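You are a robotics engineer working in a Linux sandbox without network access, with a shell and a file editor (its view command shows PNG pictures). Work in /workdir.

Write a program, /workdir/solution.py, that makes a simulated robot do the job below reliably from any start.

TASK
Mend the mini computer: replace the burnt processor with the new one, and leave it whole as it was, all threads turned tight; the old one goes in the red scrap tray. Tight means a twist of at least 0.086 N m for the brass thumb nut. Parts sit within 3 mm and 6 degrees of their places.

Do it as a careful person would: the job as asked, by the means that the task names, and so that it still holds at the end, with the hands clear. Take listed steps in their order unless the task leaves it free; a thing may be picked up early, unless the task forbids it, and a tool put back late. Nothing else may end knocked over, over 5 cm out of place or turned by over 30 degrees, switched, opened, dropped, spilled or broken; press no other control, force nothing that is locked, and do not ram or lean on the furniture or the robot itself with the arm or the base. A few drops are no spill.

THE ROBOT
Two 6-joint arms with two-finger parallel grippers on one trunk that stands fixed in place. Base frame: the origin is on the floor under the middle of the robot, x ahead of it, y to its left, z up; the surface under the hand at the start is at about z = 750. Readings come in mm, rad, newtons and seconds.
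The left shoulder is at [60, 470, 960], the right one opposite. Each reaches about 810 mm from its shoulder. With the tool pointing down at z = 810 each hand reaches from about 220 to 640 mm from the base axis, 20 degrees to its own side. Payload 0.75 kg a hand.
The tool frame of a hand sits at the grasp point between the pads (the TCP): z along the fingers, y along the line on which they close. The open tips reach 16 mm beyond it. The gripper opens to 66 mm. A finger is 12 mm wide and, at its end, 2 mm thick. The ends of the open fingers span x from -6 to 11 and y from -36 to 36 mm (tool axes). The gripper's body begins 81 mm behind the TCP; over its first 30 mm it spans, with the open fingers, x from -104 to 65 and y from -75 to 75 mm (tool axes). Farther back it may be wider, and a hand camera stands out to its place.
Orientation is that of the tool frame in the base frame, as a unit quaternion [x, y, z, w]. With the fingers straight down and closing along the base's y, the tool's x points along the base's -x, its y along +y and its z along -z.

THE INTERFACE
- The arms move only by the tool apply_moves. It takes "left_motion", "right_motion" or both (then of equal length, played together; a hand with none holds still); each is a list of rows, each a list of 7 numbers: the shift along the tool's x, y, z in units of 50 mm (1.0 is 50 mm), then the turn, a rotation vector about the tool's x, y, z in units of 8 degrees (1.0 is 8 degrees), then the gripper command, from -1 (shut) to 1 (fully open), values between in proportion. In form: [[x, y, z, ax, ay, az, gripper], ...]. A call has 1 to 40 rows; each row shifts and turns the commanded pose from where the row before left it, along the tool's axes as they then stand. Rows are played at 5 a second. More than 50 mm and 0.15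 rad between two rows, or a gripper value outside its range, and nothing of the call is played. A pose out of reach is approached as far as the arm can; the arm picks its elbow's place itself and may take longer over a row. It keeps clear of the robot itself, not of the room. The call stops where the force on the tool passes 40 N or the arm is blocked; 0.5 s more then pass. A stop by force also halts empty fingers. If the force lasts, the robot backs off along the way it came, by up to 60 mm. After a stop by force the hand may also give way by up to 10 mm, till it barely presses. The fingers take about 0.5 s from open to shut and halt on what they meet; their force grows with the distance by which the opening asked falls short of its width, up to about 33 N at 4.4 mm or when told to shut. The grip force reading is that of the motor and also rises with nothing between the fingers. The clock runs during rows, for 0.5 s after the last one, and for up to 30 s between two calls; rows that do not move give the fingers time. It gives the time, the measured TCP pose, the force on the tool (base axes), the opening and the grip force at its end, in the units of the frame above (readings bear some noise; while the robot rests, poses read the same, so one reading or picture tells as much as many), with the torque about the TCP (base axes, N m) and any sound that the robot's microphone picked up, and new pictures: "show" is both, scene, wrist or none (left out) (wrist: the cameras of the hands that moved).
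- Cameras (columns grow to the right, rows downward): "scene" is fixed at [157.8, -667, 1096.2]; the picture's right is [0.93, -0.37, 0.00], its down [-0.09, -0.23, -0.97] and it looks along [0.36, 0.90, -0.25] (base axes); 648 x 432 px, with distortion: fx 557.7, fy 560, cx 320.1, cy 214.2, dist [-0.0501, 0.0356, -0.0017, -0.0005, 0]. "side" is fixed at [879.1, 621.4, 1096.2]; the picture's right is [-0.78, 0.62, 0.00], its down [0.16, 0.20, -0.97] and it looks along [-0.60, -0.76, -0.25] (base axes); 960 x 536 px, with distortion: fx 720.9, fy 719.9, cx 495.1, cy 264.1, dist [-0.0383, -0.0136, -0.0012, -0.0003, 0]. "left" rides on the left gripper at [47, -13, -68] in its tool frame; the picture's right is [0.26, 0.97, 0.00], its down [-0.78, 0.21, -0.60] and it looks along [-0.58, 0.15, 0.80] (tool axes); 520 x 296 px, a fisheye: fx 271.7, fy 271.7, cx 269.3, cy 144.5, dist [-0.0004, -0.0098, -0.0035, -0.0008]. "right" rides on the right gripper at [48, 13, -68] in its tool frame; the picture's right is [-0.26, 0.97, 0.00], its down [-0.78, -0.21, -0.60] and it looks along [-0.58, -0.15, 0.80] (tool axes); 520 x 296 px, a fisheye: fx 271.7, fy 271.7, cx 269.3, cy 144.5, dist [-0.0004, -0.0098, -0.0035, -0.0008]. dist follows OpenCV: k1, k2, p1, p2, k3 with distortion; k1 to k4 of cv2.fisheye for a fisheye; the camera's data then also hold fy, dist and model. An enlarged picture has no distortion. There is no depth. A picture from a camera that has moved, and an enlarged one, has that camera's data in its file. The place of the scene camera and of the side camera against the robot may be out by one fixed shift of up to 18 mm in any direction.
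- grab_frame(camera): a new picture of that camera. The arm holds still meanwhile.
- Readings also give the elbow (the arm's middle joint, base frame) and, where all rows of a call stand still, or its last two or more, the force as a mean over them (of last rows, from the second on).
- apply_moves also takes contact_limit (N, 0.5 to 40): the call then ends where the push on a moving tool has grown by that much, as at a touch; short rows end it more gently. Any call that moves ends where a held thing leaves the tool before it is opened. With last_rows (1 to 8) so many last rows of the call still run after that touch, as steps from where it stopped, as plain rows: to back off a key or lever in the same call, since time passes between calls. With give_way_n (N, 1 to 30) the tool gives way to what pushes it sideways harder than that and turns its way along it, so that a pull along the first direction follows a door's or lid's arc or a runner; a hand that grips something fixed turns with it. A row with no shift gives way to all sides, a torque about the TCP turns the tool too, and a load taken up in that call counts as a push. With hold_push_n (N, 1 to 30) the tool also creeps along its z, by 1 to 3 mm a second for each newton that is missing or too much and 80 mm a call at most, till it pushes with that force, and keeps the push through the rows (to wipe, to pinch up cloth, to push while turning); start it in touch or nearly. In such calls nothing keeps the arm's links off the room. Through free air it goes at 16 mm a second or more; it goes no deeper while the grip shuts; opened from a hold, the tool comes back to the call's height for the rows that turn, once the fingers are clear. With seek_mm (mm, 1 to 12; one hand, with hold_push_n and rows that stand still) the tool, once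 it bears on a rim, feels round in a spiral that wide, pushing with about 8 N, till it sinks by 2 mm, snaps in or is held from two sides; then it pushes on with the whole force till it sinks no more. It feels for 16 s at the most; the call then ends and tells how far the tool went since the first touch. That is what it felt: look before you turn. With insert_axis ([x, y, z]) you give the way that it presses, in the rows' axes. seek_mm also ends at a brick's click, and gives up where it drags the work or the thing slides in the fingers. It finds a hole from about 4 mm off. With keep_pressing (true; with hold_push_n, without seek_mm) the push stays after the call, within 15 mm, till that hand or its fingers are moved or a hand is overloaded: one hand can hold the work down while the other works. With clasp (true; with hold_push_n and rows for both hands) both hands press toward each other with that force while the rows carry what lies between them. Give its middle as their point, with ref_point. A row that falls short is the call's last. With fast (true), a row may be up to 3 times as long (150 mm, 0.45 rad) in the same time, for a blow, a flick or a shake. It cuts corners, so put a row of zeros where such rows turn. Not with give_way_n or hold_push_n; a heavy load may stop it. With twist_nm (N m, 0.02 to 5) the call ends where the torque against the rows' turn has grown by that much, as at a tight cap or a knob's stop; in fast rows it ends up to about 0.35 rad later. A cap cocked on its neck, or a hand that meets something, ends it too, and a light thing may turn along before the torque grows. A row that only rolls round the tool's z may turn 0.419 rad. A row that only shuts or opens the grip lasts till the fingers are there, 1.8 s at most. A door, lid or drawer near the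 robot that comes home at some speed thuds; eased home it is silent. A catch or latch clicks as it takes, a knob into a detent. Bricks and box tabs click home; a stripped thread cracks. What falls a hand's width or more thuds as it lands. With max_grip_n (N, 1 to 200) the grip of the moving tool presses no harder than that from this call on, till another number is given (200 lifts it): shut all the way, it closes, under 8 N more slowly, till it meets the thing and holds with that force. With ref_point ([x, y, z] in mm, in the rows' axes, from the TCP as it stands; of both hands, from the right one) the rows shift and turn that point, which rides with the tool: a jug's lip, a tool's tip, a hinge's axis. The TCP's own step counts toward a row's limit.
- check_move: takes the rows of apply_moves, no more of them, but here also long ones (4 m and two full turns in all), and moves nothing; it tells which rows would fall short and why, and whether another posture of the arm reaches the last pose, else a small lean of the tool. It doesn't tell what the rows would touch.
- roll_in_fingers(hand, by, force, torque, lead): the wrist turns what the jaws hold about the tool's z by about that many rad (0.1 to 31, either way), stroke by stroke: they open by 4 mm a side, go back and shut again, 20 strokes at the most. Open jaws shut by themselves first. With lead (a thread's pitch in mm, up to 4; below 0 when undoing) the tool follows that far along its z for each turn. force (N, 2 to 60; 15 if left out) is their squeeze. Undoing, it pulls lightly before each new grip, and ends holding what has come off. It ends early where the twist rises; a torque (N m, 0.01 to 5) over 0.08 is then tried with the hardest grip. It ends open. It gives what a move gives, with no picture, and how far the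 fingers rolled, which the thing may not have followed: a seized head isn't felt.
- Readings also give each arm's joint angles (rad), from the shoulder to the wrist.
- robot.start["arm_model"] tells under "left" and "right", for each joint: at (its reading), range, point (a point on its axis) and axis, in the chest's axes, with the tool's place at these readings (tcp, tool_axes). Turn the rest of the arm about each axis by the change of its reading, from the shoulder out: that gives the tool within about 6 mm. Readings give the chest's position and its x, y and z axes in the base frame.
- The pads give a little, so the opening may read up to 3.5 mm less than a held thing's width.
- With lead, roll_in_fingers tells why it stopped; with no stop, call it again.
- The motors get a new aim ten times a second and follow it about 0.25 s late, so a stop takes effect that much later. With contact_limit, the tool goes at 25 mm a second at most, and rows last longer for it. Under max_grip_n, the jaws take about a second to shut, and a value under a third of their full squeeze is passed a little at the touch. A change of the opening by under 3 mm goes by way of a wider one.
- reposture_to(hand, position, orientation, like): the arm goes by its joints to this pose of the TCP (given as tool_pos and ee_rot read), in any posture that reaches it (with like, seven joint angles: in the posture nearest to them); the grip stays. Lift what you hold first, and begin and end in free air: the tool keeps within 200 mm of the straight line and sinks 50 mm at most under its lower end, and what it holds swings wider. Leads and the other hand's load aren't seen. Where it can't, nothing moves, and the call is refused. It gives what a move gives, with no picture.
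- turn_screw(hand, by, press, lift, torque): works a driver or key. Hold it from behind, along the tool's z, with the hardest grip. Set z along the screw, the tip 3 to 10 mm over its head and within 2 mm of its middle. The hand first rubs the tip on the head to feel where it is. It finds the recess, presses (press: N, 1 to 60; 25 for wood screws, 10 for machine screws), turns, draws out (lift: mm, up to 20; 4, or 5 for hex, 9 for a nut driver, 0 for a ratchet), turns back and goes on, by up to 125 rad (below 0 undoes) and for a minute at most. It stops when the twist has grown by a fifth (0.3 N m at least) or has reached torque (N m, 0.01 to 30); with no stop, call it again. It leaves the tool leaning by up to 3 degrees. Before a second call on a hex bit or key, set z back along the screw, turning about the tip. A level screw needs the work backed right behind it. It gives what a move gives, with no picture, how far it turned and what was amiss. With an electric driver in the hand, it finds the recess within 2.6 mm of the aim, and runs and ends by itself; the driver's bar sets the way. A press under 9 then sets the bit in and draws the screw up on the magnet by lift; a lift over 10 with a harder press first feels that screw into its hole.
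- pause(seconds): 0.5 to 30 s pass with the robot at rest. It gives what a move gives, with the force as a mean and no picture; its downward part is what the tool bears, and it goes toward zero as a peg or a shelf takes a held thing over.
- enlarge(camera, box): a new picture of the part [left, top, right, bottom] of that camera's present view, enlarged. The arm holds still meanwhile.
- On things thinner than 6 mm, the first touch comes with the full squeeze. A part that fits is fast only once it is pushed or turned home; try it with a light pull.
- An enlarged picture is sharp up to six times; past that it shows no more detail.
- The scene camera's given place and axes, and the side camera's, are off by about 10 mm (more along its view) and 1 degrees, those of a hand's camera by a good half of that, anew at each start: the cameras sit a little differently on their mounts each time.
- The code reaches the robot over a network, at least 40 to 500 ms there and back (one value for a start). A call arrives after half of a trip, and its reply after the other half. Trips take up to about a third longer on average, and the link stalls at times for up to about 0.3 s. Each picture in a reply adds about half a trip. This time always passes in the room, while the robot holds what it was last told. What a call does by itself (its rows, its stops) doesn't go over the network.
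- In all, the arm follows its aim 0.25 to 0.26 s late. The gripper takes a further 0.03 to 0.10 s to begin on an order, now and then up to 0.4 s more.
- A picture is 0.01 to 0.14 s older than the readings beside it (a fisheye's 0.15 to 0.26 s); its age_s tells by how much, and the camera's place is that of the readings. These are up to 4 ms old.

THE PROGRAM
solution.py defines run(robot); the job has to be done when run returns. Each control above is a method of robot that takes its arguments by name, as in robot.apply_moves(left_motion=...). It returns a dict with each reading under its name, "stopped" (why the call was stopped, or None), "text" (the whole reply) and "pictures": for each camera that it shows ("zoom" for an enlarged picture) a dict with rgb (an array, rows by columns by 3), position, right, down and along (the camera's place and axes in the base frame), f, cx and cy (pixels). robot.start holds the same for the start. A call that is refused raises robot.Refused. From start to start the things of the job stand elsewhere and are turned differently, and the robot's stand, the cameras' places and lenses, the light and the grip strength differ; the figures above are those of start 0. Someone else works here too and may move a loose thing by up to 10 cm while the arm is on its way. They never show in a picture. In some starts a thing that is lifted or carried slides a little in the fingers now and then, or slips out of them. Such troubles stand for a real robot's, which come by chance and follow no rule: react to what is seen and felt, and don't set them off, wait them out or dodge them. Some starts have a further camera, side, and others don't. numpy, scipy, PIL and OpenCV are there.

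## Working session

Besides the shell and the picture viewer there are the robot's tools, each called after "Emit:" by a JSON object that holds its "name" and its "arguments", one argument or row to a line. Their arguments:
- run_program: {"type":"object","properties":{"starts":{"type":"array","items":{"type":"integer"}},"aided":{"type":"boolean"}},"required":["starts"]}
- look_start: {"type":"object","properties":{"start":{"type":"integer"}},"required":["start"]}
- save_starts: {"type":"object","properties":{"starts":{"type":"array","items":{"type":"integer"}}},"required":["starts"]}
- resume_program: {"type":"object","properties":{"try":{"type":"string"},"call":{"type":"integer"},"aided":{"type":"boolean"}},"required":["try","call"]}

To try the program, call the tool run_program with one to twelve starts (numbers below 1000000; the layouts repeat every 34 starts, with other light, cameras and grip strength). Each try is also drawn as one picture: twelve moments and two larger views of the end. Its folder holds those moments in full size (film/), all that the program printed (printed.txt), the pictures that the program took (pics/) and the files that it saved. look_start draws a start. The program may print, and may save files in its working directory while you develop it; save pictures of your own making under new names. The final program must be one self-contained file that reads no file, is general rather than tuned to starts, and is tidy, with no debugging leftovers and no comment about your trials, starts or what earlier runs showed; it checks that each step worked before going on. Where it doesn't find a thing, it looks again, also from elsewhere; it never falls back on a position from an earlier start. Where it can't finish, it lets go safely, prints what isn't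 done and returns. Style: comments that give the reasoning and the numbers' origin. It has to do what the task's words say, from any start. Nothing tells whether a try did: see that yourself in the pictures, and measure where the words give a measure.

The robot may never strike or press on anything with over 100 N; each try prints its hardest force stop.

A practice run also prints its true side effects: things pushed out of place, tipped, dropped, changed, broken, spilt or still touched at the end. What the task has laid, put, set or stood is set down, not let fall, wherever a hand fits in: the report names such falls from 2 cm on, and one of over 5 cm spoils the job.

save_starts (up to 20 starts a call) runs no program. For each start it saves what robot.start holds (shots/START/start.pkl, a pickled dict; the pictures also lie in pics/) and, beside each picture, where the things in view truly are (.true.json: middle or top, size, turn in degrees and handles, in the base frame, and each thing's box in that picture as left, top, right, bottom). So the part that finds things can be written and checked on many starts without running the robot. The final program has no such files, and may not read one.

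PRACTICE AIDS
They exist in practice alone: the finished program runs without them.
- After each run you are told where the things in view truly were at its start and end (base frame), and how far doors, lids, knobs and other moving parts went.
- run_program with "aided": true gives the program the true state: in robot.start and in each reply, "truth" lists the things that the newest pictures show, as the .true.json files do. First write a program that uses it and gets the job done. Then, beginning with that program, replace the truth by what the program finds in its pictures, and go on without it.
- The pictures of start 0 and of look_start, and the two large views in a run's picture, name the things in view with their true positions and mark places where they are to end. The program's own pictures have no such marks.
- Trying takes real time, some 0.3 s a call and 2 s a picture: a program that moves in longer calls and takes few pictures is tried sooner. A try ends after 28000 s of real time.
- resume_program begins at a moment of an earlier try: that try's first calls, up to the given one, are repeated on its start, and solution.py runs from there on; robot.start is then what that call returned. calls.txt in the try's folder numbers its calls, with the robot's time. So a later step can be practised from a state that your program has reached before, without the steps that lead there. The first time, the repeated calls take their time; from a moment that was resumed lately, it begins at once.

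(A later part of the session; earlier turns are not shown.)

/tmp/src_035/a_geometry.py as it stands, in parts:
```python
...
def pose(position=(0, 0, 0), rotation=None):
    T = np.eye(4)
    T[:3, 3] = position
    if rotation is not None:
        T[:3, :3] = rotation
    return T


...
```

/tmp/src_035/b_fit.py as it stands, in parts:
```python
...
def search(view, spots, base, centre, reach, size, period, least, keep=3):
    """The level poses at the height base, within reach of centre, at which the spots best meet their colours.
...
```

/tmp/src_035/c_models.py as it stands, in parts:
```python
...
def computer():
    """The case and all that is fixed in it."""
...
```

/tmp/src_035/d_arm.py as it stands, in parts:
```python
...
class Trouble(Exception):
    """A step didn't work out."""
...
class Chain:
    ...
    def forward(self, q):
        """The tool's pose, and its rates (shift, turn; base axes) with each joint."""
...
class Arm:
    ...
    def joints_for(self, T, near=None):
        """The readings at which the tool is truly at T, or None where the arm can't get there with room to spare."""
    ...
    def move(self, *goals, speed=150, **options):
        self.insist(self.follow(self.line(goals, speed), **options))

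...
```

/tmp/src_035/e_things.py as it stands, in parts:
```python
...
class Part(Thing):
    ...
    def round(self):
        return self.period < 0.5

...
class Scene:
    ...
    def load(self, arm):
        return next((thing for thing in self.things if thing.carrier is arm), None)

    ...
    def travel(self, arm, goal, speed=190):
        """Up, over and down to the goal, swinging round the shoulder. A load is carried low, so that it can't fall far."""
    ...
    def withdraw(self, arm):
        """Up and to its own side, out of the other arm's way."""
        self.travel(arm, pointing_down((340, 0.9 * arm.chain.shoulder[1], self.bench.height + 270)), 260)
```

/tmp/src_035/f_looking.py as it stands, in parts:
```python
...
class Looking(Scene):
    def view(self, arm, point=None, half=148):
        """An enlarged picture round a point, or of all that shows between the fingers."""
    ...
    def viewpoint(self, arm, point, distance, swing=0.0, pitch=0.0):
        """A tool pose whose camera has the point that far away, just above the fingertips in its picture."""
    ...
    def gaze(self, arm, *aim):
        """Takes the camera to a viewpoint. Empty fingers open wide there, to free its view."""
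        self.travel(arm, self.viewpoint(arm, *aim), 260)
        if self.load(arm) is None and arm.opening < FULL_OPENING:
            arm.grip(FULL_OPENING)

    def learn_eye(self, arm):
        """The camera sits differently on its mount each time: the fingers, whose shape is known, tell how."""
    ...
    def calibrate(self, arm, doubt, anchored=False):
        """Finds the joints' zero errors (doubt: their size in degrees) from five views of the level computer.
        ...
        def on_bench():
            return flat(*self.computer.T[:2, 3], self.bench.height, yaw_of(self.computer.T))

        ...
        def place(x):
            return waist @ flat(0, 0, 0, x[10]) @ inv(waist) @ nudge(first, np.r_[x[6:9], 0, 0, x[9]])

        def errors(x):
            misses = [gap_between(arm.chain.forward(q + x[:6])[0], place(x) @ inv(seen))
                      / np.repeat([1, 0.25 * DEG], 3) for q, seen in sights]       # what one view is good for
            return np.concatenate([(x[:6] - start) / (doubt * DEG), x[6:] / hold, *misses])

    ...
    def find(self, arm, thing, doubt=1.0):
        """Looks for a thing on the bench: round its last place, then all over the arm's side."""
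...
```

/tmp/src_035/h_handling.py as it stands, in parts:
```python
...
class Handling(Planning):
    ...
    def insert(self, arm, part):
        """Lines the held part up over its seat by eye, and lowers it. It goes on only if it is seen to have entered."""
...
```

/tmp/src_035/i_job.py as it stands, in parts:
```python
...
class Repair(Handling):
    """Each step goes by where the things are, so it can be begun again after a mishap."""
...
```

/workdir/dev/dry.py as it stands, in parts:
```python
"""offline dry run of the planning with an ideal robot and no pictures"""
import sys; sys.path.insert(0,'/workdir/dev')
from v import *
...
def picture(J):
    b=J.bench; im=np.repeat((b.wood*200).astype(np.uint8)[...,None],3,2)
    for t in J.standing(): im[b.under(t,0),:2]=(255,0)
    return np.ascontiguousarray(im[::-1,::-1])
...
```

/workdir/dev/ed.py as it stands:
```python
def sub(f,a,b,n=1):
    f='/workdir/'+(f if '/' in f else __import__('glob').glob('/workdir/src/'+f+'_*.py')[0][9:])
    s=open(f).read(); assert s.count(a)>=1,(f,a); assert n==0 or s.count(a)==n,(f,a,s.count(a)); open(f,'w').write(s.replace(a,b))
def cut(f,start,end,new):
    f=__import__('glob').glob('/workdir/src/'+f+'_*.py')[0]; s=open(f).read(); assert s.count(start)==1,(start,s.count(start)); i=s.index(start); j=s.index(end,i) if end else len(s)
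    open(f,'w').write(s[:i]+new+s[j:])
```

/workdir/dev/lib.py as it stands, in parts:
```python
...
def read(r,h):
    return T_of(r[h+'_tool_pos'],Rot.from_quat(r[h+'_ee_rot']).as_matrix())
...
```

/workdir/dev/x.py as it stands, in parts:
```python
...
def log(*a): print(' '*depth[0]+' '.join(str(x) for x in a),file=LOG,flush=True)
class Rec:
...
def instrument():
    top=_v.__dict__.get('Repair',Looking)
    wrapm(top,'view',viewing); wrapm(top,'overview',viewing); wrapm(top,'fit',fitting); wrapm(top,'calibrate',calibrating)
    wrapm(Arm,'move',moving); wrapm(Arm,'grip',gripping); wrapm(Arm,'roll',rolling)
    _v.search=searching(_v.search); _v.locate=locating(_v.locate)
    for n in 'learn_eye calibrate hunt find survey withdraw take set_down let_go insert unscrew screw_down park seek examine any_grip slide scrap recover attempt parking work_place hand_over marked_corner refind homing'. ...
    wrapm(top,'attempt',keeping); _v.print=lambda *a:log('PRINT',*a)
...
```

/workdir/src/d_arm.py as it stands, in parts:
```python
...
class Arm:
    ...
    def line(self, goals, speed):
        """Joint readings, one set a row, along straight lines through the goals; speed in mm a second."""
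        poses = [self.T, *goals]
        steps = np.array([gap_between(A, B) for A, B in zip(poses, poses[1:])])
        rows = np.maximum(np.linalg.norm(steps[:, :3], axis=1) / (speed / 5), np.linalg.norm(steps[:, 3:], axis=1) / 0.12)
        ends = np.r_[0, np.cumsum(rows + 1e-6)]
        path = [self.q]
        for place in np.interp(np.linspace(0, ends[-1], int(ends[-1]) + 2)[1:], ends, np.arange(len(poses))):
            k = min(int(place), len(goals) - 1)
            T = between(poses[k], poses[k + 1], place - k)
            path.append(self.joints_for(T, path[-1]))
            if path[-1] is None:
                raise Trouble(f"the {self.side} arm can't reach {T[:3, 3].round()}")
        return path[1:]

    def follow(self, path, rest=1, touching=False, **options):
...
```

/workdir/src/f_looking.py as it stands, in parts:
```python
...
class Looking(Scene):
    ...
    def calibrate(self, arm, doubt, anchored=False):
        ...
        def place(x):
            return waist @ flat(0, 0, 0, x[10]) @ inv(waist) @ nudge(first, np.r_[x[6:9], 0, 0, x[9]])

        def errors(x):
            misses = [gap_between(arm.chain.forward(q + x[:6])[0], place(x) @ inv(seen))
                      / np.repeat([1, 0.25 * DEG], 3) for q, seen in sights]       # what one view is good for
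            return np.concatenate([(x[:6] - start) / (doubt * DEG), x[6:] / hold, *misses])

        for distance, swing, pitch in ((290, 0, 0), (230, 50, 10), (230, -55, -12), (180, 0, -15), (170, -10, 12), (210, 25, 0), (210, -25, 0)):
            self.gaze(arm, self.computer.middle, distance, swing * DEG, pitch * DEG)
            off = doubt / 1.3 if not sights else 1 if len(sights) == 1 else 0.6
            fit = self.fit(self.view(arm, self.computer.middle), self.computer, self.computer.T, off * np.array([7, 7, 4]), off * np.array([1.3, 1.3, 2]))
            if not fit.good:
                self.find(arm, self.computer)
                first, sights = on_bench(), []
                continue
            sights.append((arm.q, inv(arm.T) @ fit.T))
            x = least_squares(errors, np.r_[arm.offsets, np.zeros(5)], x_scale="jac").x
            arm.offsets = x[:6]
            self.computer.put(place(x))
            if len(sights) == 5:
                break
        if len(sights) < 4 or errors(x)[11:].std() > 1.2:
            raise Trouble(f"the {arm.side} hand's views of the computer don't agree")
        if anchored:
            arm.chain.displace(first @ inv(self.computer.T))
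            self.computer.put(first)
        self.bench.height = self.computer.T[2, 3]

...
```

```bash
cd /workdir; cat > /tmp/el.py <<'E'
import glob,re,pickle,numpy as np,os
rows=[]
for R in sorted(glob.glob('/workdir/runs/03[345]_start*')):
    for l in open(R+'/log.txt'):
        g=re.search(r'(\d+) fit computer (\S+) (BAD)? \[(.*?)\] \[(.*?)\]',l)
        if g and int(g.group(1))>14:
            f='%s/%03d_v.pkl'%(R,int(g.group(1)))
            if not os.path.exists(f): continue
            d=pickle.load(open(f,'rb'))
            if d['q'][2]<0.56 or d['q'][1]>1.03: rows.append((d['q'][2].round(2),R[-3:],g.group(1),d['side'],d['q'].round(2).tolist(),g.group(2),g.group(4),g.group(5)))
for r in sorted(rows):
    if r[1]!='228': print(*r)
E
python /tmp/el.py | head -60
```

```text
0.4 212 18 left [0.92, 1.09, 0.4, 0.02, 1.49, -0.18] 0.87/796  1.5 -0.2  1.1 -0.2  0.1 -0.2
0.41 230 549 left [1.25, 1.04, 0.41, -0.14, 1.73, 2.22] 0.84/1384  0.  -2.6 -1.2 -0.1  0.1 -0.1
0.43 205 18 left [0.97, 1.07, 0.43, -0.04, 1.59, -0.15] 0.83/644  0.1  0.9 -0.2 0.  0.  0.1
0.43 239 18 left [0.98, 1.08, 0.43, -0.04, 1.61, -0.15] 0.86/651 -0.1  0.7 -0.   0.   0.1 -0.1
0.44 215 785 left [0.27, 1.06, 0.44, -0.16, 1.36, 2.13] 0.97/14  2.1 -0.6 -0.9 -0.2 -0.2 -0.5
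0.44 220 18 left [0.94, 1.08, 0.44, -0.11, 1.76, -0.14] 0.94/735 2.4 2.3 1.2  0.2 -0.2 -0.2
0.44 221 16 left [0.98, 1.08, 0.44, -0.03, 1.31, 0.03] 0.82/650 -0.4  2.1  0.4 -0.1  0.   0.1
0.44 234 18 left [0.85, 1.08, 0.44, -0.08, 1.65, -0.14] 0.94/719 -0.  -0.   0.3 0. 0. 0.
0.44 236 18 left [1.02, 1.07, 0.44, -0.06, 1.85, -0.21] 0.93/739 -1.4  0.6  0.2 -0.1  0.2  0. 
0.45 215 779 left [0.17, 1.04, 0.45, -0.15, 1.39, 2.14] 0.00/0 0. 0. 0. 0. 0. 0.
0.45 216 607 right [1.01, 0.88, 0.45, -0.01, 1.84, 0.04] 0.94/1165 14.2  0.2 -2.5 -0.5 -2.3 -2.1
0.45 223 16 left [0.92, 1.1, 0.45, -0.05, 1.26, 0.01] 0.91/824  0.2 -0.3  0.2  0.1  0.2 -0.1
0.46 223 806 right [0.78, 0.97, 0.46, -0.17, 1.73, -0.81] 0.86/1105  1.6  0.2 -0.4 -0.2 -0.3 -0.1
0.46 230 652 right [1.08, 1.06, 0.46, 0.0, 1.35, 0.04] 0.93/767 -0.4 -0.3  0.6 -0.1  0.  -0.1
0.47 207 462 left [0.81, 1.08, 0.47, 0.02, 1.79, -0.07] 0.87/1238 -1.  -1.1 -0.7 -0.4  0.2  0.1
0.47 216 611 right [1.16, 0.98, 0.47, -0.23, 1.62, 1.16] 0.90/883  0.6  0.2 -0.8  0.  -0.2  0.2
0.47 225 581 right [0.99, 1.07, 0.47, 0.06, 1.3, 0.15] 0.78/744 0.  0.7 0.4  0.3  0.  -0.1
0.48 207 748 right [1.01, 0.97, 0.48, -0.12, 1.54, -0.79] 0.89/935  3.   1.8 -1.8  0.2 -0.2 -0. 
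0.48 221 496 left [0.86, 1.07, 0.48, 0.11, 1.63, -2.18] 0.90/640 -0.5 -0.5 -0.3 0.1 0.2 0.1
0.48 226 707 right [1.02, 0.98, 0.48, -0.17, 1.5, -0.82] 0.85/1108 -1.3  1.4  0.8 0.  0.  0.1
0.48 230 567 left [1.16, 0.94, 0.48, -0.0, 1.92, 0.05] 0.98/202 -0.2  0.   0.7 -0.   0.3 -0.2
0.49 208 620 right [1.07, 1.06, 0.49, 0.02, 1.23, -0.04] 0.85/878 -0.6 -0.4  0.9 -0.1  0.1  0.1
0.49 215 816 left [0.0, 0.98, 0.49, 0.14, 1.64, -1.45] 0.96/175  0.1 -1.5  0.1 -0.4  0.1 -0. 
0.49 221 523 left [1.0, 1.08, 0.49, -0.13, 1.54, 2.14] 0.91/965 -0.3 -0.4 -0.6  0.  -0.   0.1
0.49 221 527 left [0.86, 1.06, 0.49, 0.11, 1.63, -2.18] 0.90/644 0.3 0.  0.2 0.1 0.  0.1
0.5 204 639 right [0.94, 0.96, 0.5, -0.11, 1.51, -0.85] 0.89/1236  3.3 -0.9 -0.3 -0.2 -0.1 -0.1
0.5 205 657 right [0.89, 1.03, 0.5, 0.06, 1.71, 0.24] 0.91/770 -0.  -0.1 -0.4 -0.1 -0.1  0.1
0.5 209 588 right [1.21, 1.04, 0.5, -0.27, 1.11, 1.24] 0.88/926 -1.5 -0.2  0.5 -0.  -0.   0.4
0.5 213 661 right [1.14, 1.05, 0.5, 0.05, 1.49, 0.2] 0.82/658 -2.2  0.8  1.2 -0.  -0.2 -0.4
0.5 221 519 left [1.0, 0.95, 0.5, -0.0, 1.74, 0.05] 0.90/565  0.2 -0.7 -0.5 -0.2  0.4  0.2
0.5 225 575 right [1.04, 0.96, 0.5, -0.13, 1.47, -0.82] 0.90/1093 1.3 0.2 0.6 -0.3 -0.2 -0. 
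0.51 221 492 left [1.0, 1.05, 0.51, -0.13, 1.54, 2.15] 0.91/1007 -1.   0.1 -0.1 0.2 0.1 0.1
0.52 213 678 right [1.17, 0.93, 0.52, 0.0, 1.64, 0.07] 0.88/1197 -0.8  0.2  0.  -0.  -0.  -0.1
0.52 237 585 right [1.27, 0.97, 0.52, -0.25, 1.4, 1.15] 0.91/859 0.5 0.1 0.3 -0.   0.1  0. 
0.53 205 331 left [0.94, 1.05, 0.53, -0.0, 1.76, 0.0] 0.90/1137 -0.5 -0.  -0.1 -0.3  0.2  0.1
0.53 222 711 right [0.97, 0.89, 0.53, -0.02, 1.47, 0.06] 0.93/1388  2.4  3.2 -2.3  0.5  0.5 -3.7
0.53 224 617 right [1.01, 0.91, 0.53, -0.02, 1.37, 0.04] 0.93/1276 13.2 11.  -1.2 4.2 0.3 2.2
0.54 212 421 left [0.75, 1.1, 0.54, -0.1, 1.4, 1.48] 0.99/27  0.  -0.3  0.   0. -0. -0.
0.54 217 567 right [1.15, 0.85, 0.54, -0.01, 1.68, 0.07] 0.89/1161 -10.6  -4.    0.9 -1.3  1.6 -4.5
0.54 218 18 left [0.82, 1.03, 0.54, -0.04, 1.66, -0.12] 0.90/751 -0.5  1.7  0.5 0.3 0.1 0. 
0.54 236 608 right [1.07, 0.93, 0.54, -0.18, 1.83, -0.84] 0.91/910 -1.8 -0.4  1.1  0.1 -0.1  0.2
0.55 212 692 left [0.96, 1.09, 0.55, 0.05, 1.5, -0.24] 0.84/634 -2.   1.6  1.2  0.1 -0.3  1.1
0.55 215 775 left [0.23, 0.94, 0.55, -0.01, 1.47, -0.06] 0.00/0 0. 0. 0. 0. 0. 0.
0.55 224 619 right [1.03, 0.98, 0.55, -0.22, 1.24, -0.81] 0.90/1058 0.6 1.  0.6  0.2 -0.1 -0.3
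0.55 232 745 right [1.11, 0.97, 0.55, -0.24, 1.44, 1.1] 0.88/935  0.5  1.4 -1.1  0.4 -0.2  0.1
0.56 205 285 left [0.95, 1.03, 0.56, -0.01, 1.75, 0.01] 0.90/1144 -0.7 -0.1  0.2 -0.3  0.1  0.1
0.56 220 626 right [1.02, 0.93, 0.56, -0.22, 1.68, -0.78] 0.92/1125  2.5  0.8 -0.6 -0.3 -0.4 -0.1
0.56 222 715 right [1.1, 1.0, 0.56, -0.3, 1.17, 1.3] 0.89/998  1.   1.7 -1.2  0.2 -0.1 -0. 
0.56 223 731 left [0.88, 0.96, 0.56, -0.05, 1.38, 0.01] 0.88/1159  0.5 -0.1  0.3  0.  0. -0.
0.56 233 594 right [1.04, 1.02, 0.56, 0.05, 1.3, 0.02] 0.84/905 0.3 0.1 0.8 -0.3 -0.1 -0. 
0.57 209 590 right [1.06, 1.06, 0.57, 0.01, 1.0, 0.02] 0.85/860  0.3 -0.5 -0.1 -0.4 -0.3 -0.1
0.63 205 615 left [1.06, 1.06, 0.63, 0.0, 1.51, -1.24] 0.70/187 -0.6 -7.6  0.1 1.1 0.  8.5
0.63 209 592 right [1.05, 1.04, 0.63, 0.07, 0.9, 0.16] 0.84/857 -0.4  0.1  0.8 -0.3  0.  -0.2
0.63 221 253 left [0.72, 1.04, 0.63, 0.04, 1.67, 0.36] 0.85/229 -0.2 -1.  -0.8  0.1  0.1 -0.1
0.64 219 876 left [0.92, 1.04, 0.64, 0.01, 1.44, -0.71] 0.59/477 -0.8  8.7  2.2 0.9 0.7 7.8
0.65 218 583 left [0.98, 1.04, 0.65, -0.01, 1.43, -0.84] 0.21/158 -5.5 -5.  -1.9  1.6 -0.8  3.8
0.65 218 583 left [0.98, 1.04, 0.65, -0.01, 1.43, -0.84] 0.85/168 -17.6 -24.3  -0.2  0.2 -0.3 22.7
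0.65 219 754 left [0.92, 1.06, 0.65, -0.0, 1.41, -0.51] 0.89/629 -7.2 -0.3 -1.4 -0.   0.1  0. 
0.65 226 37 left [0.91, 1.09, 0.65, -0.0, 1.35, -0.21] 0.92/144 -0.   0.   0.2 0.4 0.7 0. 
0.69 219 678 left [0.91, 1.04, 0.69, 0.01, 1.39, -0.5] 0.89/669  0.9 -1.2 -0.4 -0.2  0.2 -0.1
```

```bash
cd /workdir; cp solution.py /tmp/driver.py; cat > solution.py <<'E'
import sys; sys.path.insert(0,'/workdir/dev')
from x import *
def run(robot):
    instrument(); robot=Rec(robot); J=Repair(robot); a=J.right
    J.learn_eye(a); J.withdraw(J.left); J.find(a,J.computer,3)
    try: J.calibrate(a,3)
    except Trouble as e: log(e)
    C=J.computer.T
    def look(tag):
        v=J.view(a,J.computer.middle); f=J.fit(v,J.computer,C,np.array([9,9,7]),np.array([1.6,1.6,2])); log('   ',tag,a.q.round(3),robot.t)
    for speed in (260,260,30):
        J.gaze(a,J.computer.middle,180,0,-15*DEG); look('from')
        J.travel(a,J.viewpoint(a,J.computer.middle,170,-10*DEG,12*DEG),speed); look('at once')
        a.run([a.row()]*5); look('later')
        for k in range(3):
            a.move(pose((0,0,-8))@a.T,speed=30); look('down')
E
```

```text
(no output)
```

Emit:
{"name": "run_program", "arguments": {
  "starts": [228],
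  "aided": true
}}

```text
start 228: the program ran to its end; ended at 74 s after 52 calls; force stops 0; side effects: none; picture: runs/036_start228/film.png
truly, at the start (base frame, mm): opened mini computer middle [393.0, 19.0, 787.0], turned -101.0 degrees; new processor middle [411.0, 213.0, 764.0], turned -105.0 degrees; finned heat sink middle [393.0, 19.0, 786.0], turned -101.0 degrees; blue clamp bar middle [393.0, 19.0, 800.0], turned -101.0 degrees; brass thumb nut middle [384.0, -26.0, 809.0], turned -101.0 degrees; fan bracket middle [393.0, 19.0, 814.0], turned -101.0 degrees; red scrap tray top [415.0, -210.0, 754.0], turned -90.0 degrees; red scrap tray middle [415.0, -210.0, 761.0], turned -90.0 degrees; chip rest middle [411.0, 213.0, 756.0], turned -105.0 degrees; kitchen scale tare button middle [584.0, -240.0, 769.0], slid to -0.0 (shut 0.0, open 2.0); kitchen scale middle [670.0, -185.0, 759.0], turned -90.0 degrees; microfibre cloth middle [613.0, 88.0, 753.0]; laptop bottom cover middle [610.0, 393.0, 752.0], turned -95.0 degrees; tools drawer middle [444.0, -40.0, 587.0], slid to 0.0 (shut 0.0, open 380.0)
truly, at the end (base frame, mm): opened mini computer middle [393.0, 19.0, 787.0], turned -101.0 degrees; new processor middle [411.0, 213.0, 764.0], turned -105.0 degrees; finned heat sink middle [393.0, 19.0, 786.0], turned -101.0 degrees; blue clamp bar middle [393.0, 19.0, 800.0], turned -101.0 degrees; brass thumb nut middle [384.0, -26.0, 809.0], turned -101.0 degrees; fan bracket middle [393.0, 19.0, 814.0], turned -101.0 degrees; red scrap tray top [415.0, -210.0, 754.0], turned -90.0 degrees; chip rest middle [411.0, 213.0, 756.0], turned -105.0 degrees; red scrap tray middle [415.0, -210.0, 761.0], turned -90.0 degrees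; microfibre cloth middle [613.0, 88.0, 753.0]; tools drawer middle [444.0, -40.0, 587.0], slid to 0.0 (shut 0.0, open 380.0); kitchen scale tare button middle [584.0, -240.0, 769.0], slid to -0.0 (shut 0.0, open 2.0); kitchen scale middle [670.0, -185.0, 759.0], turned -90.0 degrees; laptop bottom cover middle [610.0, 393.0, 752.0], turned -95.0 degrees; steel screw dish middle [750.0, 150.0, 765.0], turned -90.0 degrees
truly, parts that move: kitchen scale tare button slides from 0 (shut) to 2 (open) mm: -0 at the start, -0 to -0 on the way, -0 at the end; tools drawer slides from 0 (shut) to 380 (open) mm: 0 at the start, 0 to 0 on the way, 0 at the end
```

```bash
cd /workdir; cut -c1-170 runs/036_start228/log.txt | tail -75
```

```text
> 0 t0 learn_eye R
 1 grip 50 -> 49.6 0.1 moved [ 0.1 -0.4  0. ]
 fingers 0.88 [ 3.5 -0.6 -0.9] [ 0.1 -0.3  0.5]
> 2 t1 withdraw L
 3 move [ 340.  423. 1020.]@-0 err [0.5 0.5 2. ] [-0.3 -0.3  0.1] F [9.5, -1.1, 1.7]
> 3 t5 find R computer 3
 4 move [ 361.5  -77.6 1034.5]@48 err [-0.8  1.2 -3.4] [-0.7  0.3  0.2] F [-14.3, -18.3, -9.1]
 > 5 t7 hunt R View computer (420,-70.00) 280 3
  search [('[400.  -5. 750.]@80', 0.78)] 0.1s
  6 fit computer 0.75/1130  [-2.4 -3.7 -5.1] [-1.3  4.1 -1.5] at [403.3  -8.  744.9]@79 1.0s
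  6 fit computer 0.90/1141  [ 2.3  4.  -5.5] [ 1.4 -4.1 -1.5] at [403.5  -7.9 744.5]@-101 0.8s
 < hunt True
> 6 t7 calibrate R 3
 7 move [343.1 -40.2 980.8]@54 err [ 0.4 -1.6 -1.1] [-0.2 -0.2 -0.3] F [12.7, 19.3, 4.6]
 8 fit computer 0.91/1301  [-3.1 -0.7  1.2] [0.3 0.4 0.5] at [403.5  -4.6 745.4]@-101 1.0s
 9 move [376.9  -6.6 933.7]@106 err [2.  0.1 2.9] [ 0.1 -0.1  0. ] F [-3.8, -7.0, 0.9]
 10 fit computer 0.95/970  [-1.9  0.7  1.7] [0.2 0.2 0.1] at [399.3  26.3 751.8]@-101 0.7s
 11 move [327.6  45.7 919.5]@1 err [-0.5 -2.4 -5.7] [-0.8  0.3  0. ] F [7.2, 17.1, -0.5]
 12 fit computer 0.89/903  [-0.  -0.4 -0.2] [ 0.3 -0.  -0.2] at [398.   27.6 749.8]@-100 0.5s
 13 move [360.5  -5.2 876.1]@56 err [ 0.8 -2.1  0.2] [ 0.1  0.1 -0.7] F [9.6, 15.7, -2.0]
 14 fit computer 0.84/718  [-0.1  0.7 -0.4] [-0.1 -0.1 -0.2] at [398.   27.3 749.6]@-100 0.5s
 15 move [376.1  14.9 875.4]@46 err [-1.3  0.1  2.2] [0.2 0.1 0.1] F [-12.2, -17.8, -1.1]
 16 fit computer 0.89/729  [ 0.2 -0.4 -0.5] [-0.1 -0.1  0.2] at [397.   27.  749.4]@-100 0.5s
 offsets [-0.24  0.46 -1.07  3.17 -2.14 -1.32] [397.4  27.2 749.8]@-100
17 move [360.5  -5.3 875.9]@56 err [ 1.1  0.9 -1.1] [-0.1 -0.3  0.4] F [9.1, 15.8, -3.4]
18 fit computer 0.88/688  [-0.2 -0.3  0.3] [ 0.  -0.   0.1] at [397.1  27.4 750.1]@-100 0.9s
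    from [ 1.    0.6   1.33 -0.07  0.99  0.04] 29.9
19 move [376.   14.9 875.4]@46 err [-0.3  0.5  1.3] [-0.  0. -0.] F [-12.4, -18.2, -1.6]
20 fit computer 0.90/723  [ 0.5  0.4 -0.4] [-0.  -0.1  0.1] at [397.7  26.7 749.5]@-100 0.7s
    at once [ 0.99  0.87  0.81 -0.02  1.46  0.2 ] 32.8
22 fit computer 0.90/720  [-1.  -0.   0.7] [-0.   0.1  0.1] at [397.5  28.2 750.5]@-100 0.7s
    later [ 0.99  0.87  0.8  -0.02  1.46  0.2 ] 35.5
23 move [375.9  16.4 869.9]@46 err [ 1.1 -0.4  2.7] [ 0.2 -0.1 -0.2] F [2.1, 2.3, 4.1]
24 fit computer 0.90/672  [ 0.7  0.3 -0.6] [-0.2 -0.1  0. ] at [397.5  26.4 749.3]@-100 0.7s
    down [ 0.98  0.87  0.82 -0.02  1.44  0.2 ] 37.9
25 move [377.   16.  864.6]@46 err [0.5 0.7 1.4] [ 0. -0. -0.] F [1.7, 2.7, 4.8]
26 fit computer 0.87/651  [0.3 0.5 0.1] [-0.1 -0.  -0. ] at [397.8  26.8 749.9]@-100 0.7s
    down [ 0.98  0.88  0.83 -0.02  1.42  0.2 ] 40.2
27 move [377.5  16.6 858. ]@46 err [-0.1 -0.1  0.4] [-0.1  0.  -0. ] F [0.5, 2.2, 5.2]
28 fit computer 0.85/590  [ 0.4  0.3 -0. ] [-0.2 -0.  -0. ] at [397.6  26.7 749.8]@-100 0.8s
    down [ 0.98  0.89  0.84 -0.02  1.4   0.2 ] 42.5
29 move [360.5  -5.3 875.9]@56 err [-1.8 -2.1 -3.8] [-0.3  0.2 -0.1] F [8.9, 16.3, -2.7]
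30 fit computer 0.81/784  [-0.4 -0.2  0.5] [ 0.1  0.  -0. ] at [397.2  27.6 750.3]@-100 0.7s
    from [ 1.    0.6   1.35 -0.06  0.99  0.05] 45.3
31 move [376.   14.9 875.4]@46 err [1.3 1.4 2.8] [ 0.6 -0.2 -0.3] F [-12.6, -17.7, -1.4]
32 fit computer 0.91/722  [-0.   0.6  0. ] [-0.  -0.   0.1] at [397.9  27.1 749.9]@-100 0.9s
    at once [ 0.98  0.87  0.81 -0.02  1.45  0.2 ] 48.0
34 fit computer 0.92/723  [0.2 0.4 0.5] [-0.  -0.   0.1] at [397.7  26.9 750.3]@-100 0.9s
    later [ 0.98  0.87  0.81 -0.02  1.45  0.2 ] 50.9
35 move [377.3  16.4 870.8]@46 err [0.5 1.1 1.4] [ 0.3 -0.2  0.5] F [1.2, 2.9, 5.6]
36 fit computer 0.91/666  [ 0.2 -0.1  0. ] [-0.1 -0.   0.1] at [397.3  27.  749.8]@-100 0.8s
    down [ 0.98  0.87  0.82 -0.02  1.43  0.19] 53.5
37 move [377.8  17.5 864.2]@46 err [-0.2 -0.3 -0.5] [-0.1  0.1 -0. ] F [0.6, 2.6, 4.8]
38 fit computer 0.86/642  [ 0.1 -0.1 -0.4] [-0.1 -0.1  0.1] at [397.2  27.1 749.4]@-100 0.6s
    down [ 0.98  0.88  0.84 -0.02  1.41  0.19] 55.9
39 move [377.7  17.2 855.7]@46 err [0.4 0.5 0.5] [ 0.1 -0.1 -0. ] F [0.6, 2.2, 4.7]
40 fit computer 0.85/576  [-0.2 -0.   0.2] [-0.   0.   0.1] at [397.4  27.3 750. ]@-100 0.5s
    down [ 0.98  0.89  0.85 -0.02  1.38  0.19] 58.0
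41 move [360.5  -5.3 875.9]@56 err [-0.8 -2.5 -4.3] [-0.3  0.1  0.2] F [9.6, 15.0, -2.8]
42 fit computer 0.80/775  [ 0.2  0.1 -0.3] [ 0.  -0.1 -0.1] at [397.4  27.  749.6]@-100 0.8s
    from [ 1.    0.6   1.35 -0.06  0.99  0.04] 60.5
43 move [376.   14.9 875.4]@46 err [2.1 3.  4.8] [ 0.8 -0.3  0. ] F [-12.4, -18.2, -2.2]
44 fit computer 0.93/731  [-0.2  0.8  0.6] [-0.   0.   0.1] at [398.2  27.3 750.4]@-100 0.7s
    at once [ 0.98  0.87  0.79 -0.02  1.45  0.19] 63.6
46 fit computer 0.93/729  [ 0.5 -0.1 -0.6] [-0.1 -0.1  0.1] at [397.1  26.7 749.3]@-100 0.8s
    later [ 0.98  0.88  0.79 -0.01  1.46  0.19] 66.3
47 move [377.6  17.9 871.4]@46 err [-0.9 -1.4 -2.7] [-0.4  0.3  0.1] F [-7.3, -11.2, 0.0]
48 fit computer 0.91/660  [-0.3  0.1 -0.2] [-0.1  0.   0. ] at [397.6  27.5 749.7]@-100 0.7s
    down [ 0.98  0.88  0.81 -0.01  1.44  0.19] 68.8
49 move [376.7  16.5 860.7]@46 err [0.3 0.4 1.6] [ 0.1 -0.1  0.1] F [2.3, 3.2, 5.0]
50 fit computer 0.86/644  [-0.2  0.  -0.3] [-0.1 -0.   0. ] at [397.4  27.4 749.6]@-100 0.7s
    down [ 0.98  0.89  0.83 -0.01  1.42  0.19] 71.0
51 move [377.   17.  854.3]@46 err [0.7 0.  1.9] [-0.  -0.  -0.1] F [1.6, 2.3, 4.5]
52 fit computer 0.86/582  [0.1 0.5 0. ] [-0.1 -0.  -0. ] at [397.8  27.  749.9]@-100 0.5s
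    down [ 0.98  0.89  0.83 -0.01  1.4   0.19] 73.3
```

```bash
cd /workdir; python - <<'E'
s=open('solution.py').read()
s=s.replace("J.viewpoint(a,J.computer.middle,170,-10*DEG,12*DEG)","a.chain.forward(np.array([1.0,1.07,0.42,-0.02,1.73,0.2])+a.offsets)[0]").replace("range(3)","range(2)")
open('solution.py','w').write(s)
E
```

```text
(no output)
```

Emit:
{"name": "run_program", "arguments": {
  "starts": [228],
  "aided": true
}}

```text
start 228: the program ran to its end; ended at 69 s after 46 calls; force stops 0; side effects: none; picture: runs/037_start228/film.png
truly, at the start (base frame, mm): opened mini computer middle [393.0, 19.0, 787.0], turned -101.0 degrees; new processor middle [411.0, 213.0, 764.0], turned -105.0 degrees; finned heat sink middle [393.0, 19.0, 786.0], turned -101.0 degrees; blue clamp bar middle [393.0, 19.0, 800.0], turned -101.0 degrees; brass thumb nut middle [384.0, -26.0, 809.0], turned -101.0 degrees; fan bracket middle [393.0, 19.0, 814.0], turned -101.0 degrees; red scrap tray top [415.0, -210.0, 754.0], turned -90.0 degrees; red scrap tray middle [415.0, -210.0, 761.0], turned -90.0 degrees; chip rest middle [411.0, 213.0, 756.0], turned -105.0 degrees; kitchen scale tare button middle [584.0, -240.0, 769.0], slid to -0.0 (shut 0.0, open 2.0); kitchen scale middle [670.0, -185.0, 759.0], turned -90.0 degrees; microfibre cloth middle [613.0, 88.0, 753.0]; laptop bottom cover middle [610.0, 393.0, 752.0], turned -95.0 degrees; tools drawer middle [444.0, -40.0, 587.0], slid to 0.0 (shut 0.0, open 380.0)
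truly, at the end (base frame, mm): opened mini computer middle [393.0, 19.0, 787.0], turned -101.0 degrees; new processor middle [411.0, 213.0, 764.0], turned -105.0 degrees; finned heat sink middle [393.0, 19.0, 786.0], turned -101.0 degrees; blue clamp bar middle [393.0, 19.0, 800.0], turned -101.0 degrees; brass thumb nut middle [384.0, -26.0, 809.0], turned -101.0 degrees; fan bracket middle [393.0, 19.0, 814.0], turned -101.0 degrees; red scrap tray top [415.0, -210.0, 754.0], turned -90.0 degrees; chip rest middle [411.0, 213.0, 756.0], turned -105.0 degrees; red scrap tray middle [415.0, -210.0, 761.0], turned -90.0 degrees; microfibre cloth middle [613.0, 88.0, 753.0]; tools drawer middle [444.0, -40.0, 587.0], slid to 0.0 (shut 0.0, open 380.0); kitchen scale tare button middle [584.0, -240.0, 769.0], slid to -0.0 (shut 0.0, open 2.0); kitchen scale middle [670.0, -185.0, 759.0], turned -90.0 degrees; laptop bottom cover middle [610.0, 393.0, 752.0], turned -95.0 degrees; steel screw dish middle [750.0, 150.0, 765.0], turned -90.0 degrees
truly, parts that move: kitchen scale tare button slides from 0 (shut) to 2 (open) mm: -0 at the start, -0 to -0 on the way, -0 at the end; tools drawer slides from 0 (shut) to 380 (open) mm: 0 at the start, 0 to 0 on the way, 0 at the end
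```

```bash
cd /workdir; cut -c1-170 runs/037_start228/log.txt | tail -44
```

```text
 16 fit computer 0.90/691  [-1.1 -0.2  0.7] [-0.1  0.  -0. ] at [396.9  26.6 751. ]@-100 0.3s
 offsets [-0.24  0.25 -0.71  3.12 -2.27 -0.84] [397.2  26.2 750. ]@-100
17 move [360.3  -6.3 876.1]@56 err [ 1.3  0.7 -0.5] [-0.2 -0.  -0.1] F [10.2, 14.6, -3.0]
18 fit computer 0.89/677  [ 0.6 -0.9 -1.2] [-0.1 -0.1 -0. ] at [396.3  25.7 748.8]@-100 0.9s
    from [ 1.    0.61  1.32 -0.07  1.    0.04] 29.9
19 move [372.4  24.6 877.5]@47 err [-0.6 -1.7 -7.9] [-1.   0.9  0. ] F [6.6, 10.0, 0.8]
20 fit computer 0.94/770  [ 19.7  -7.8 -20.8] [-1.5 -3.6  0.3] at [386.    8.2 729.2]@-100 1.0s
    at once [ 1.    1.11  0.37 -0.02  1.77  0.2 ] 32.8
22 fit computer 0.85/741  [-1.8  0.7 -0.3] [-0.  -0.1  0.3] at [398.2  27.8 749.7]@-100 0.7s
    later [ 1.    1.12  0.37 -0.02  1.76  0.2 ] 35.8
23 move [371.8  23.  856.2]@47 err [-2.  -4.1  8.2] [-0.6  0.2 -0.1] F [5.0, 7.1, -1.5]
24 fit computer 0.86/748  [-1.2  0.3  0.1] [-0.1 -0.1  0.2] at [397.8  27.3 750.1]@-100 0.7s
    down [ 1.    1.08  0.45 -0.02  1.73  0.2 ] 38.3
25 move [369.9  18.9 856.5]@46 err [-0.6 -0.9  1.3] [0.  0.  0.2] F [13.5, 20.3, -0.4]
26 fit computer 0.85/699  [-0.8  0.3 -0.2] [-0.  -0.   0.1] at [397.7  26.9 749.8]@-100 0.9s
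    down [ 1.    1.06  0.5  -0.02  1.7   0.19] 40.5
27 move [360.3  -6.3 876.1]@56 err [-2.6 -5.3 -2.4] [-0.2  0.3 -0. ] F [9.3, 14.8, -2.4]
28 fit computer 0.82/804  [ 0.  -0.   0.5] [ 0.  0. -0.] at [397.2  26.1 750.4]@-100 0.7s
    from [ 1.    0.59  1.36 -0.06  0.98  0.04] 43.6
29 move [372.4  24.6 877.5]@47 err [1.  2.6 0.6] [ 0.4 -0.5  0. ] F [10.9, 16.3, -0.6]
30 fit computer 0.94/774  [ 18.   -6.5 -18.6] [-1.3 -3.2  0.2] at [387.6   9.6 731.3]@-100 0.7s
    at once [ 1.    1.08  0.4  -0.02  1.73  0.2 ] 46.4
32 fit computer 0.91/753  [-1.   1.2  0.3] [ 0.  -0.1  0.2] at [398.6  26.9 750.3]@-100 0.7s
    later [ 1.    1.08  0.41 -0.02  1.73  0.2 ] 49.0
33 move [373.1  26.8 868.6]@47 err [-0.9  1.5  5.9] [ 0.3 -0.1  0.2] F [4.4, 7.5, 0.9]
34 fit computer 0.91/725  [-1.8  0.2  0.2] [0.  0.  0.3] at [397.7  27.9 750.2]@-100 0.7s
    down [ 1.    1.07  0.42 -0.02  1.71  0.2 ] 51.4
35 move [372.2  28.3 866.5]@47 err [-0.9 -1.4 -3. ] [-0.1  0.1 -0.1] F [12.9, 18.8, 0.3]
36 fit computer 0.90/706  [-1.1  0.   0.4] [0.  0.  0.2] at [397.4  27.3 750.4]@-100 0.8s
    down [ 1.    1.05  0.5  -0.02  1.66  0.2 ] 53.7
37 move [360.3  -6.3 876.1]@56 err [-3.5 -6.7 -8.9] [-1.1  0.9 -0.1] F [2.8, 3.5, -5.8]
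38 fit computer 0.83/832  [ 0.4  0.1 -0.1] [-0.  -0.  -0.1] at [397.3  25.7 749.9]@-100 0.9s
    from [ 1.    0.6   1.36 -0.06  0.99  0.04] 56.3
39 move [372.4  24.6 877.5]@47 err [1.4 5.  5.9] [ 1.  -0.9  0.3] F [10.0, 16.3, 0.3]
40 fit computer 0.94/776  [ 18.9  -8.4 -20.1] [-1.5 -3.5  0.4] at [385.6   9.1 729.9]@-100 0.8s
    at once [ 1.    1.08  0.37 -0.02  1.74  0.2 ] 60.2
42 fit computer 0.93/751  [-2.1 -0.1  0.3] [-0.   0.   0.3] at [397.5  28.2 750.3]@-100 1.0s
    later [ 1.    1.08  0.38 -0.02  1.73  0.2 ] 63.0
43 move [373.9  29.8 874.2]@47 err [-3.  -3.6 -4.1] [-0.8  0.7  0. ] F [0.9, 2.7, -2.8]
44 fit computer 0.88/723  [-1.5 -0.2  0.3] [-0.  -0.   0.2] at [397.3  27.7 750.3]@-100 0.9s
    down [ 1.    1.05  0.48 -0.02  1.68  0.2 ] 65.8
45 move [370.9  26.2 862.1]@47 err [2.1 1.8 7.6] [ 0.8 -0.4 -0.2] F [8.4, 13.4, 0.7]
46 fit computer 0.87/723  [-0.6  0.9 -0.3] [-0.  -0.1  0.1] at [398.2  26.5 749.7]@-100 0.9s
    down [ 1.    1.05  0.49 -0.02  1.66  0.2 ] 68.2
```

```bash
cd /workdir; cp /tmp/driver.py solution.py; python - <<'E'
import sys; sys.path.insert(0,'dev')
from ed import *
sub('d','''            path.append(self.joints_for(T, path[-1]))
            if path[-1] is None:
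                raise Trouble(f"the {self.side} arm can't reach {T[:3, 3].round()}")
        return path[1:]
''','''            q = self.joints_for(T, path[-1])
            if q is None:
                raise Trouble(f"the {self.side} arm can't reach {T[:3, 3].round()}")
            # Near full stretch a short step turns the elbow far. Hurried, it would still be moving in the next picture.
            path += list(np.linspace(path[-1], q, 2 + int(np.abs(q - path[-1]).max() / 0.14))[1:])
        return path[1:]
''')
cut('f','''        for distance, swing, pitch in ((290, 0, 0),''','''        if anchored:
            arm.chain''','''        for distance, swing, pitch in 2 * ((290, 0, 0), (230, 50, 10), (230, -55, -12), (180, 0, -15), (170, -10, 12), (210, 25, 0), (210, -25, 0)):
            self.gaze(arm, self.computer.middle, distance, swing * DEG, pitch * DEG)
            off = doubt / 1.3 if not sights else 1 if len(sights) == 1 else 0.6
            fit = self.fit(self.view(arm, self.computer.middle), self.computer, self.computer.T, off * np.array([7, 7, 4]), off * np.array([1.3, 1.3, 2]))
            sights.append((arm.q, inv(arm.T) @ fit.T))
            x = least_squares(errors, np.r_[arm.offsets, np.zeros(5)], x_scale="jac").x
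            if fit.good and errors(x)[11:].std() < 1.2:
                arm.offsets = x[:6]
                self.computer.put(place(x))
                if len(sights) == 5:
                    break
            else:       # the computer may have been moved
                sights = []
                self.find(arm, self.computer, doubt)
                if np.linalg.norm((on_bench() - first)[:2, 3]) > 40:
                    first = on_bench()
        else:
            raise Trouble(f"the {arm.side} hand's views of the computer don't agree")
''')
E
for s in 230 231 232 235 236 239; do echo "== $s"; grep -n -E "Setback|=== step" runs/035_start$s/log.txt | grep -B1 Setback | grep -v '^--' | cut -c1-150; done
```

```text
== 230
744:=== step 16 put in the fan bracket call 523 t 762.9
762: PRINT Setback: the left arm was stopped: stopped in row 7 (left hand): the held thing left the tool; the commanded pose is now the measured one.
791: PRINT Setback: the fan bracket isn't seen where it should be.
== 231
472:=== step 11 put in the clamp bar call 325 t 537.7
479: PRINT Setback: the clamp bar isn't seen where it should be.
504: PRINT Setback: the fingers didn't close on the clamp bar.
529: PRINT Setback: the fingers didn't close on the clamp bar.
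== 232
455:=== step 11 put in the clamp bar call 310 t 556.5
548: PRINT Setback: the clamp bar doesn't go onto its seat.
== 235
695:=== step 16 put in the fan bracket call 485 t 878.8
702: PRINT Setback: the fan bracket isn't seen where it should be.
804:=== step 19 put the burnt processor in the tray call 559 t 1009.4
818: PRINT Setback: the left arm was stopped: stopped in row 4 (left hand): the held thing left the tool; the commanded pose is now the measured one.
863: PRINT Setback: the left arm can't reach the place for the burnt processor.
945: PRINT Setback: the left arm can't reach the place for the burnt processor.
== 236
327:=== step 8 take out the burnt processor call 221 t 328.6
348: PRINT Setback: the left arm was stopped: stopped in row 5 (left hand): the held thing left the tool; the commanded pose is now the measured one.
389: PRINT Setback: the left arm was stopped: stopped in row 7 (left hand): the held thing left the tool; the commanded pose is now the measured one.
== 239
453:=== step 10 put in the heat sink call 318 t 519.8
491: PRINT Setback: the heat sink doesn't go all the way down.
```

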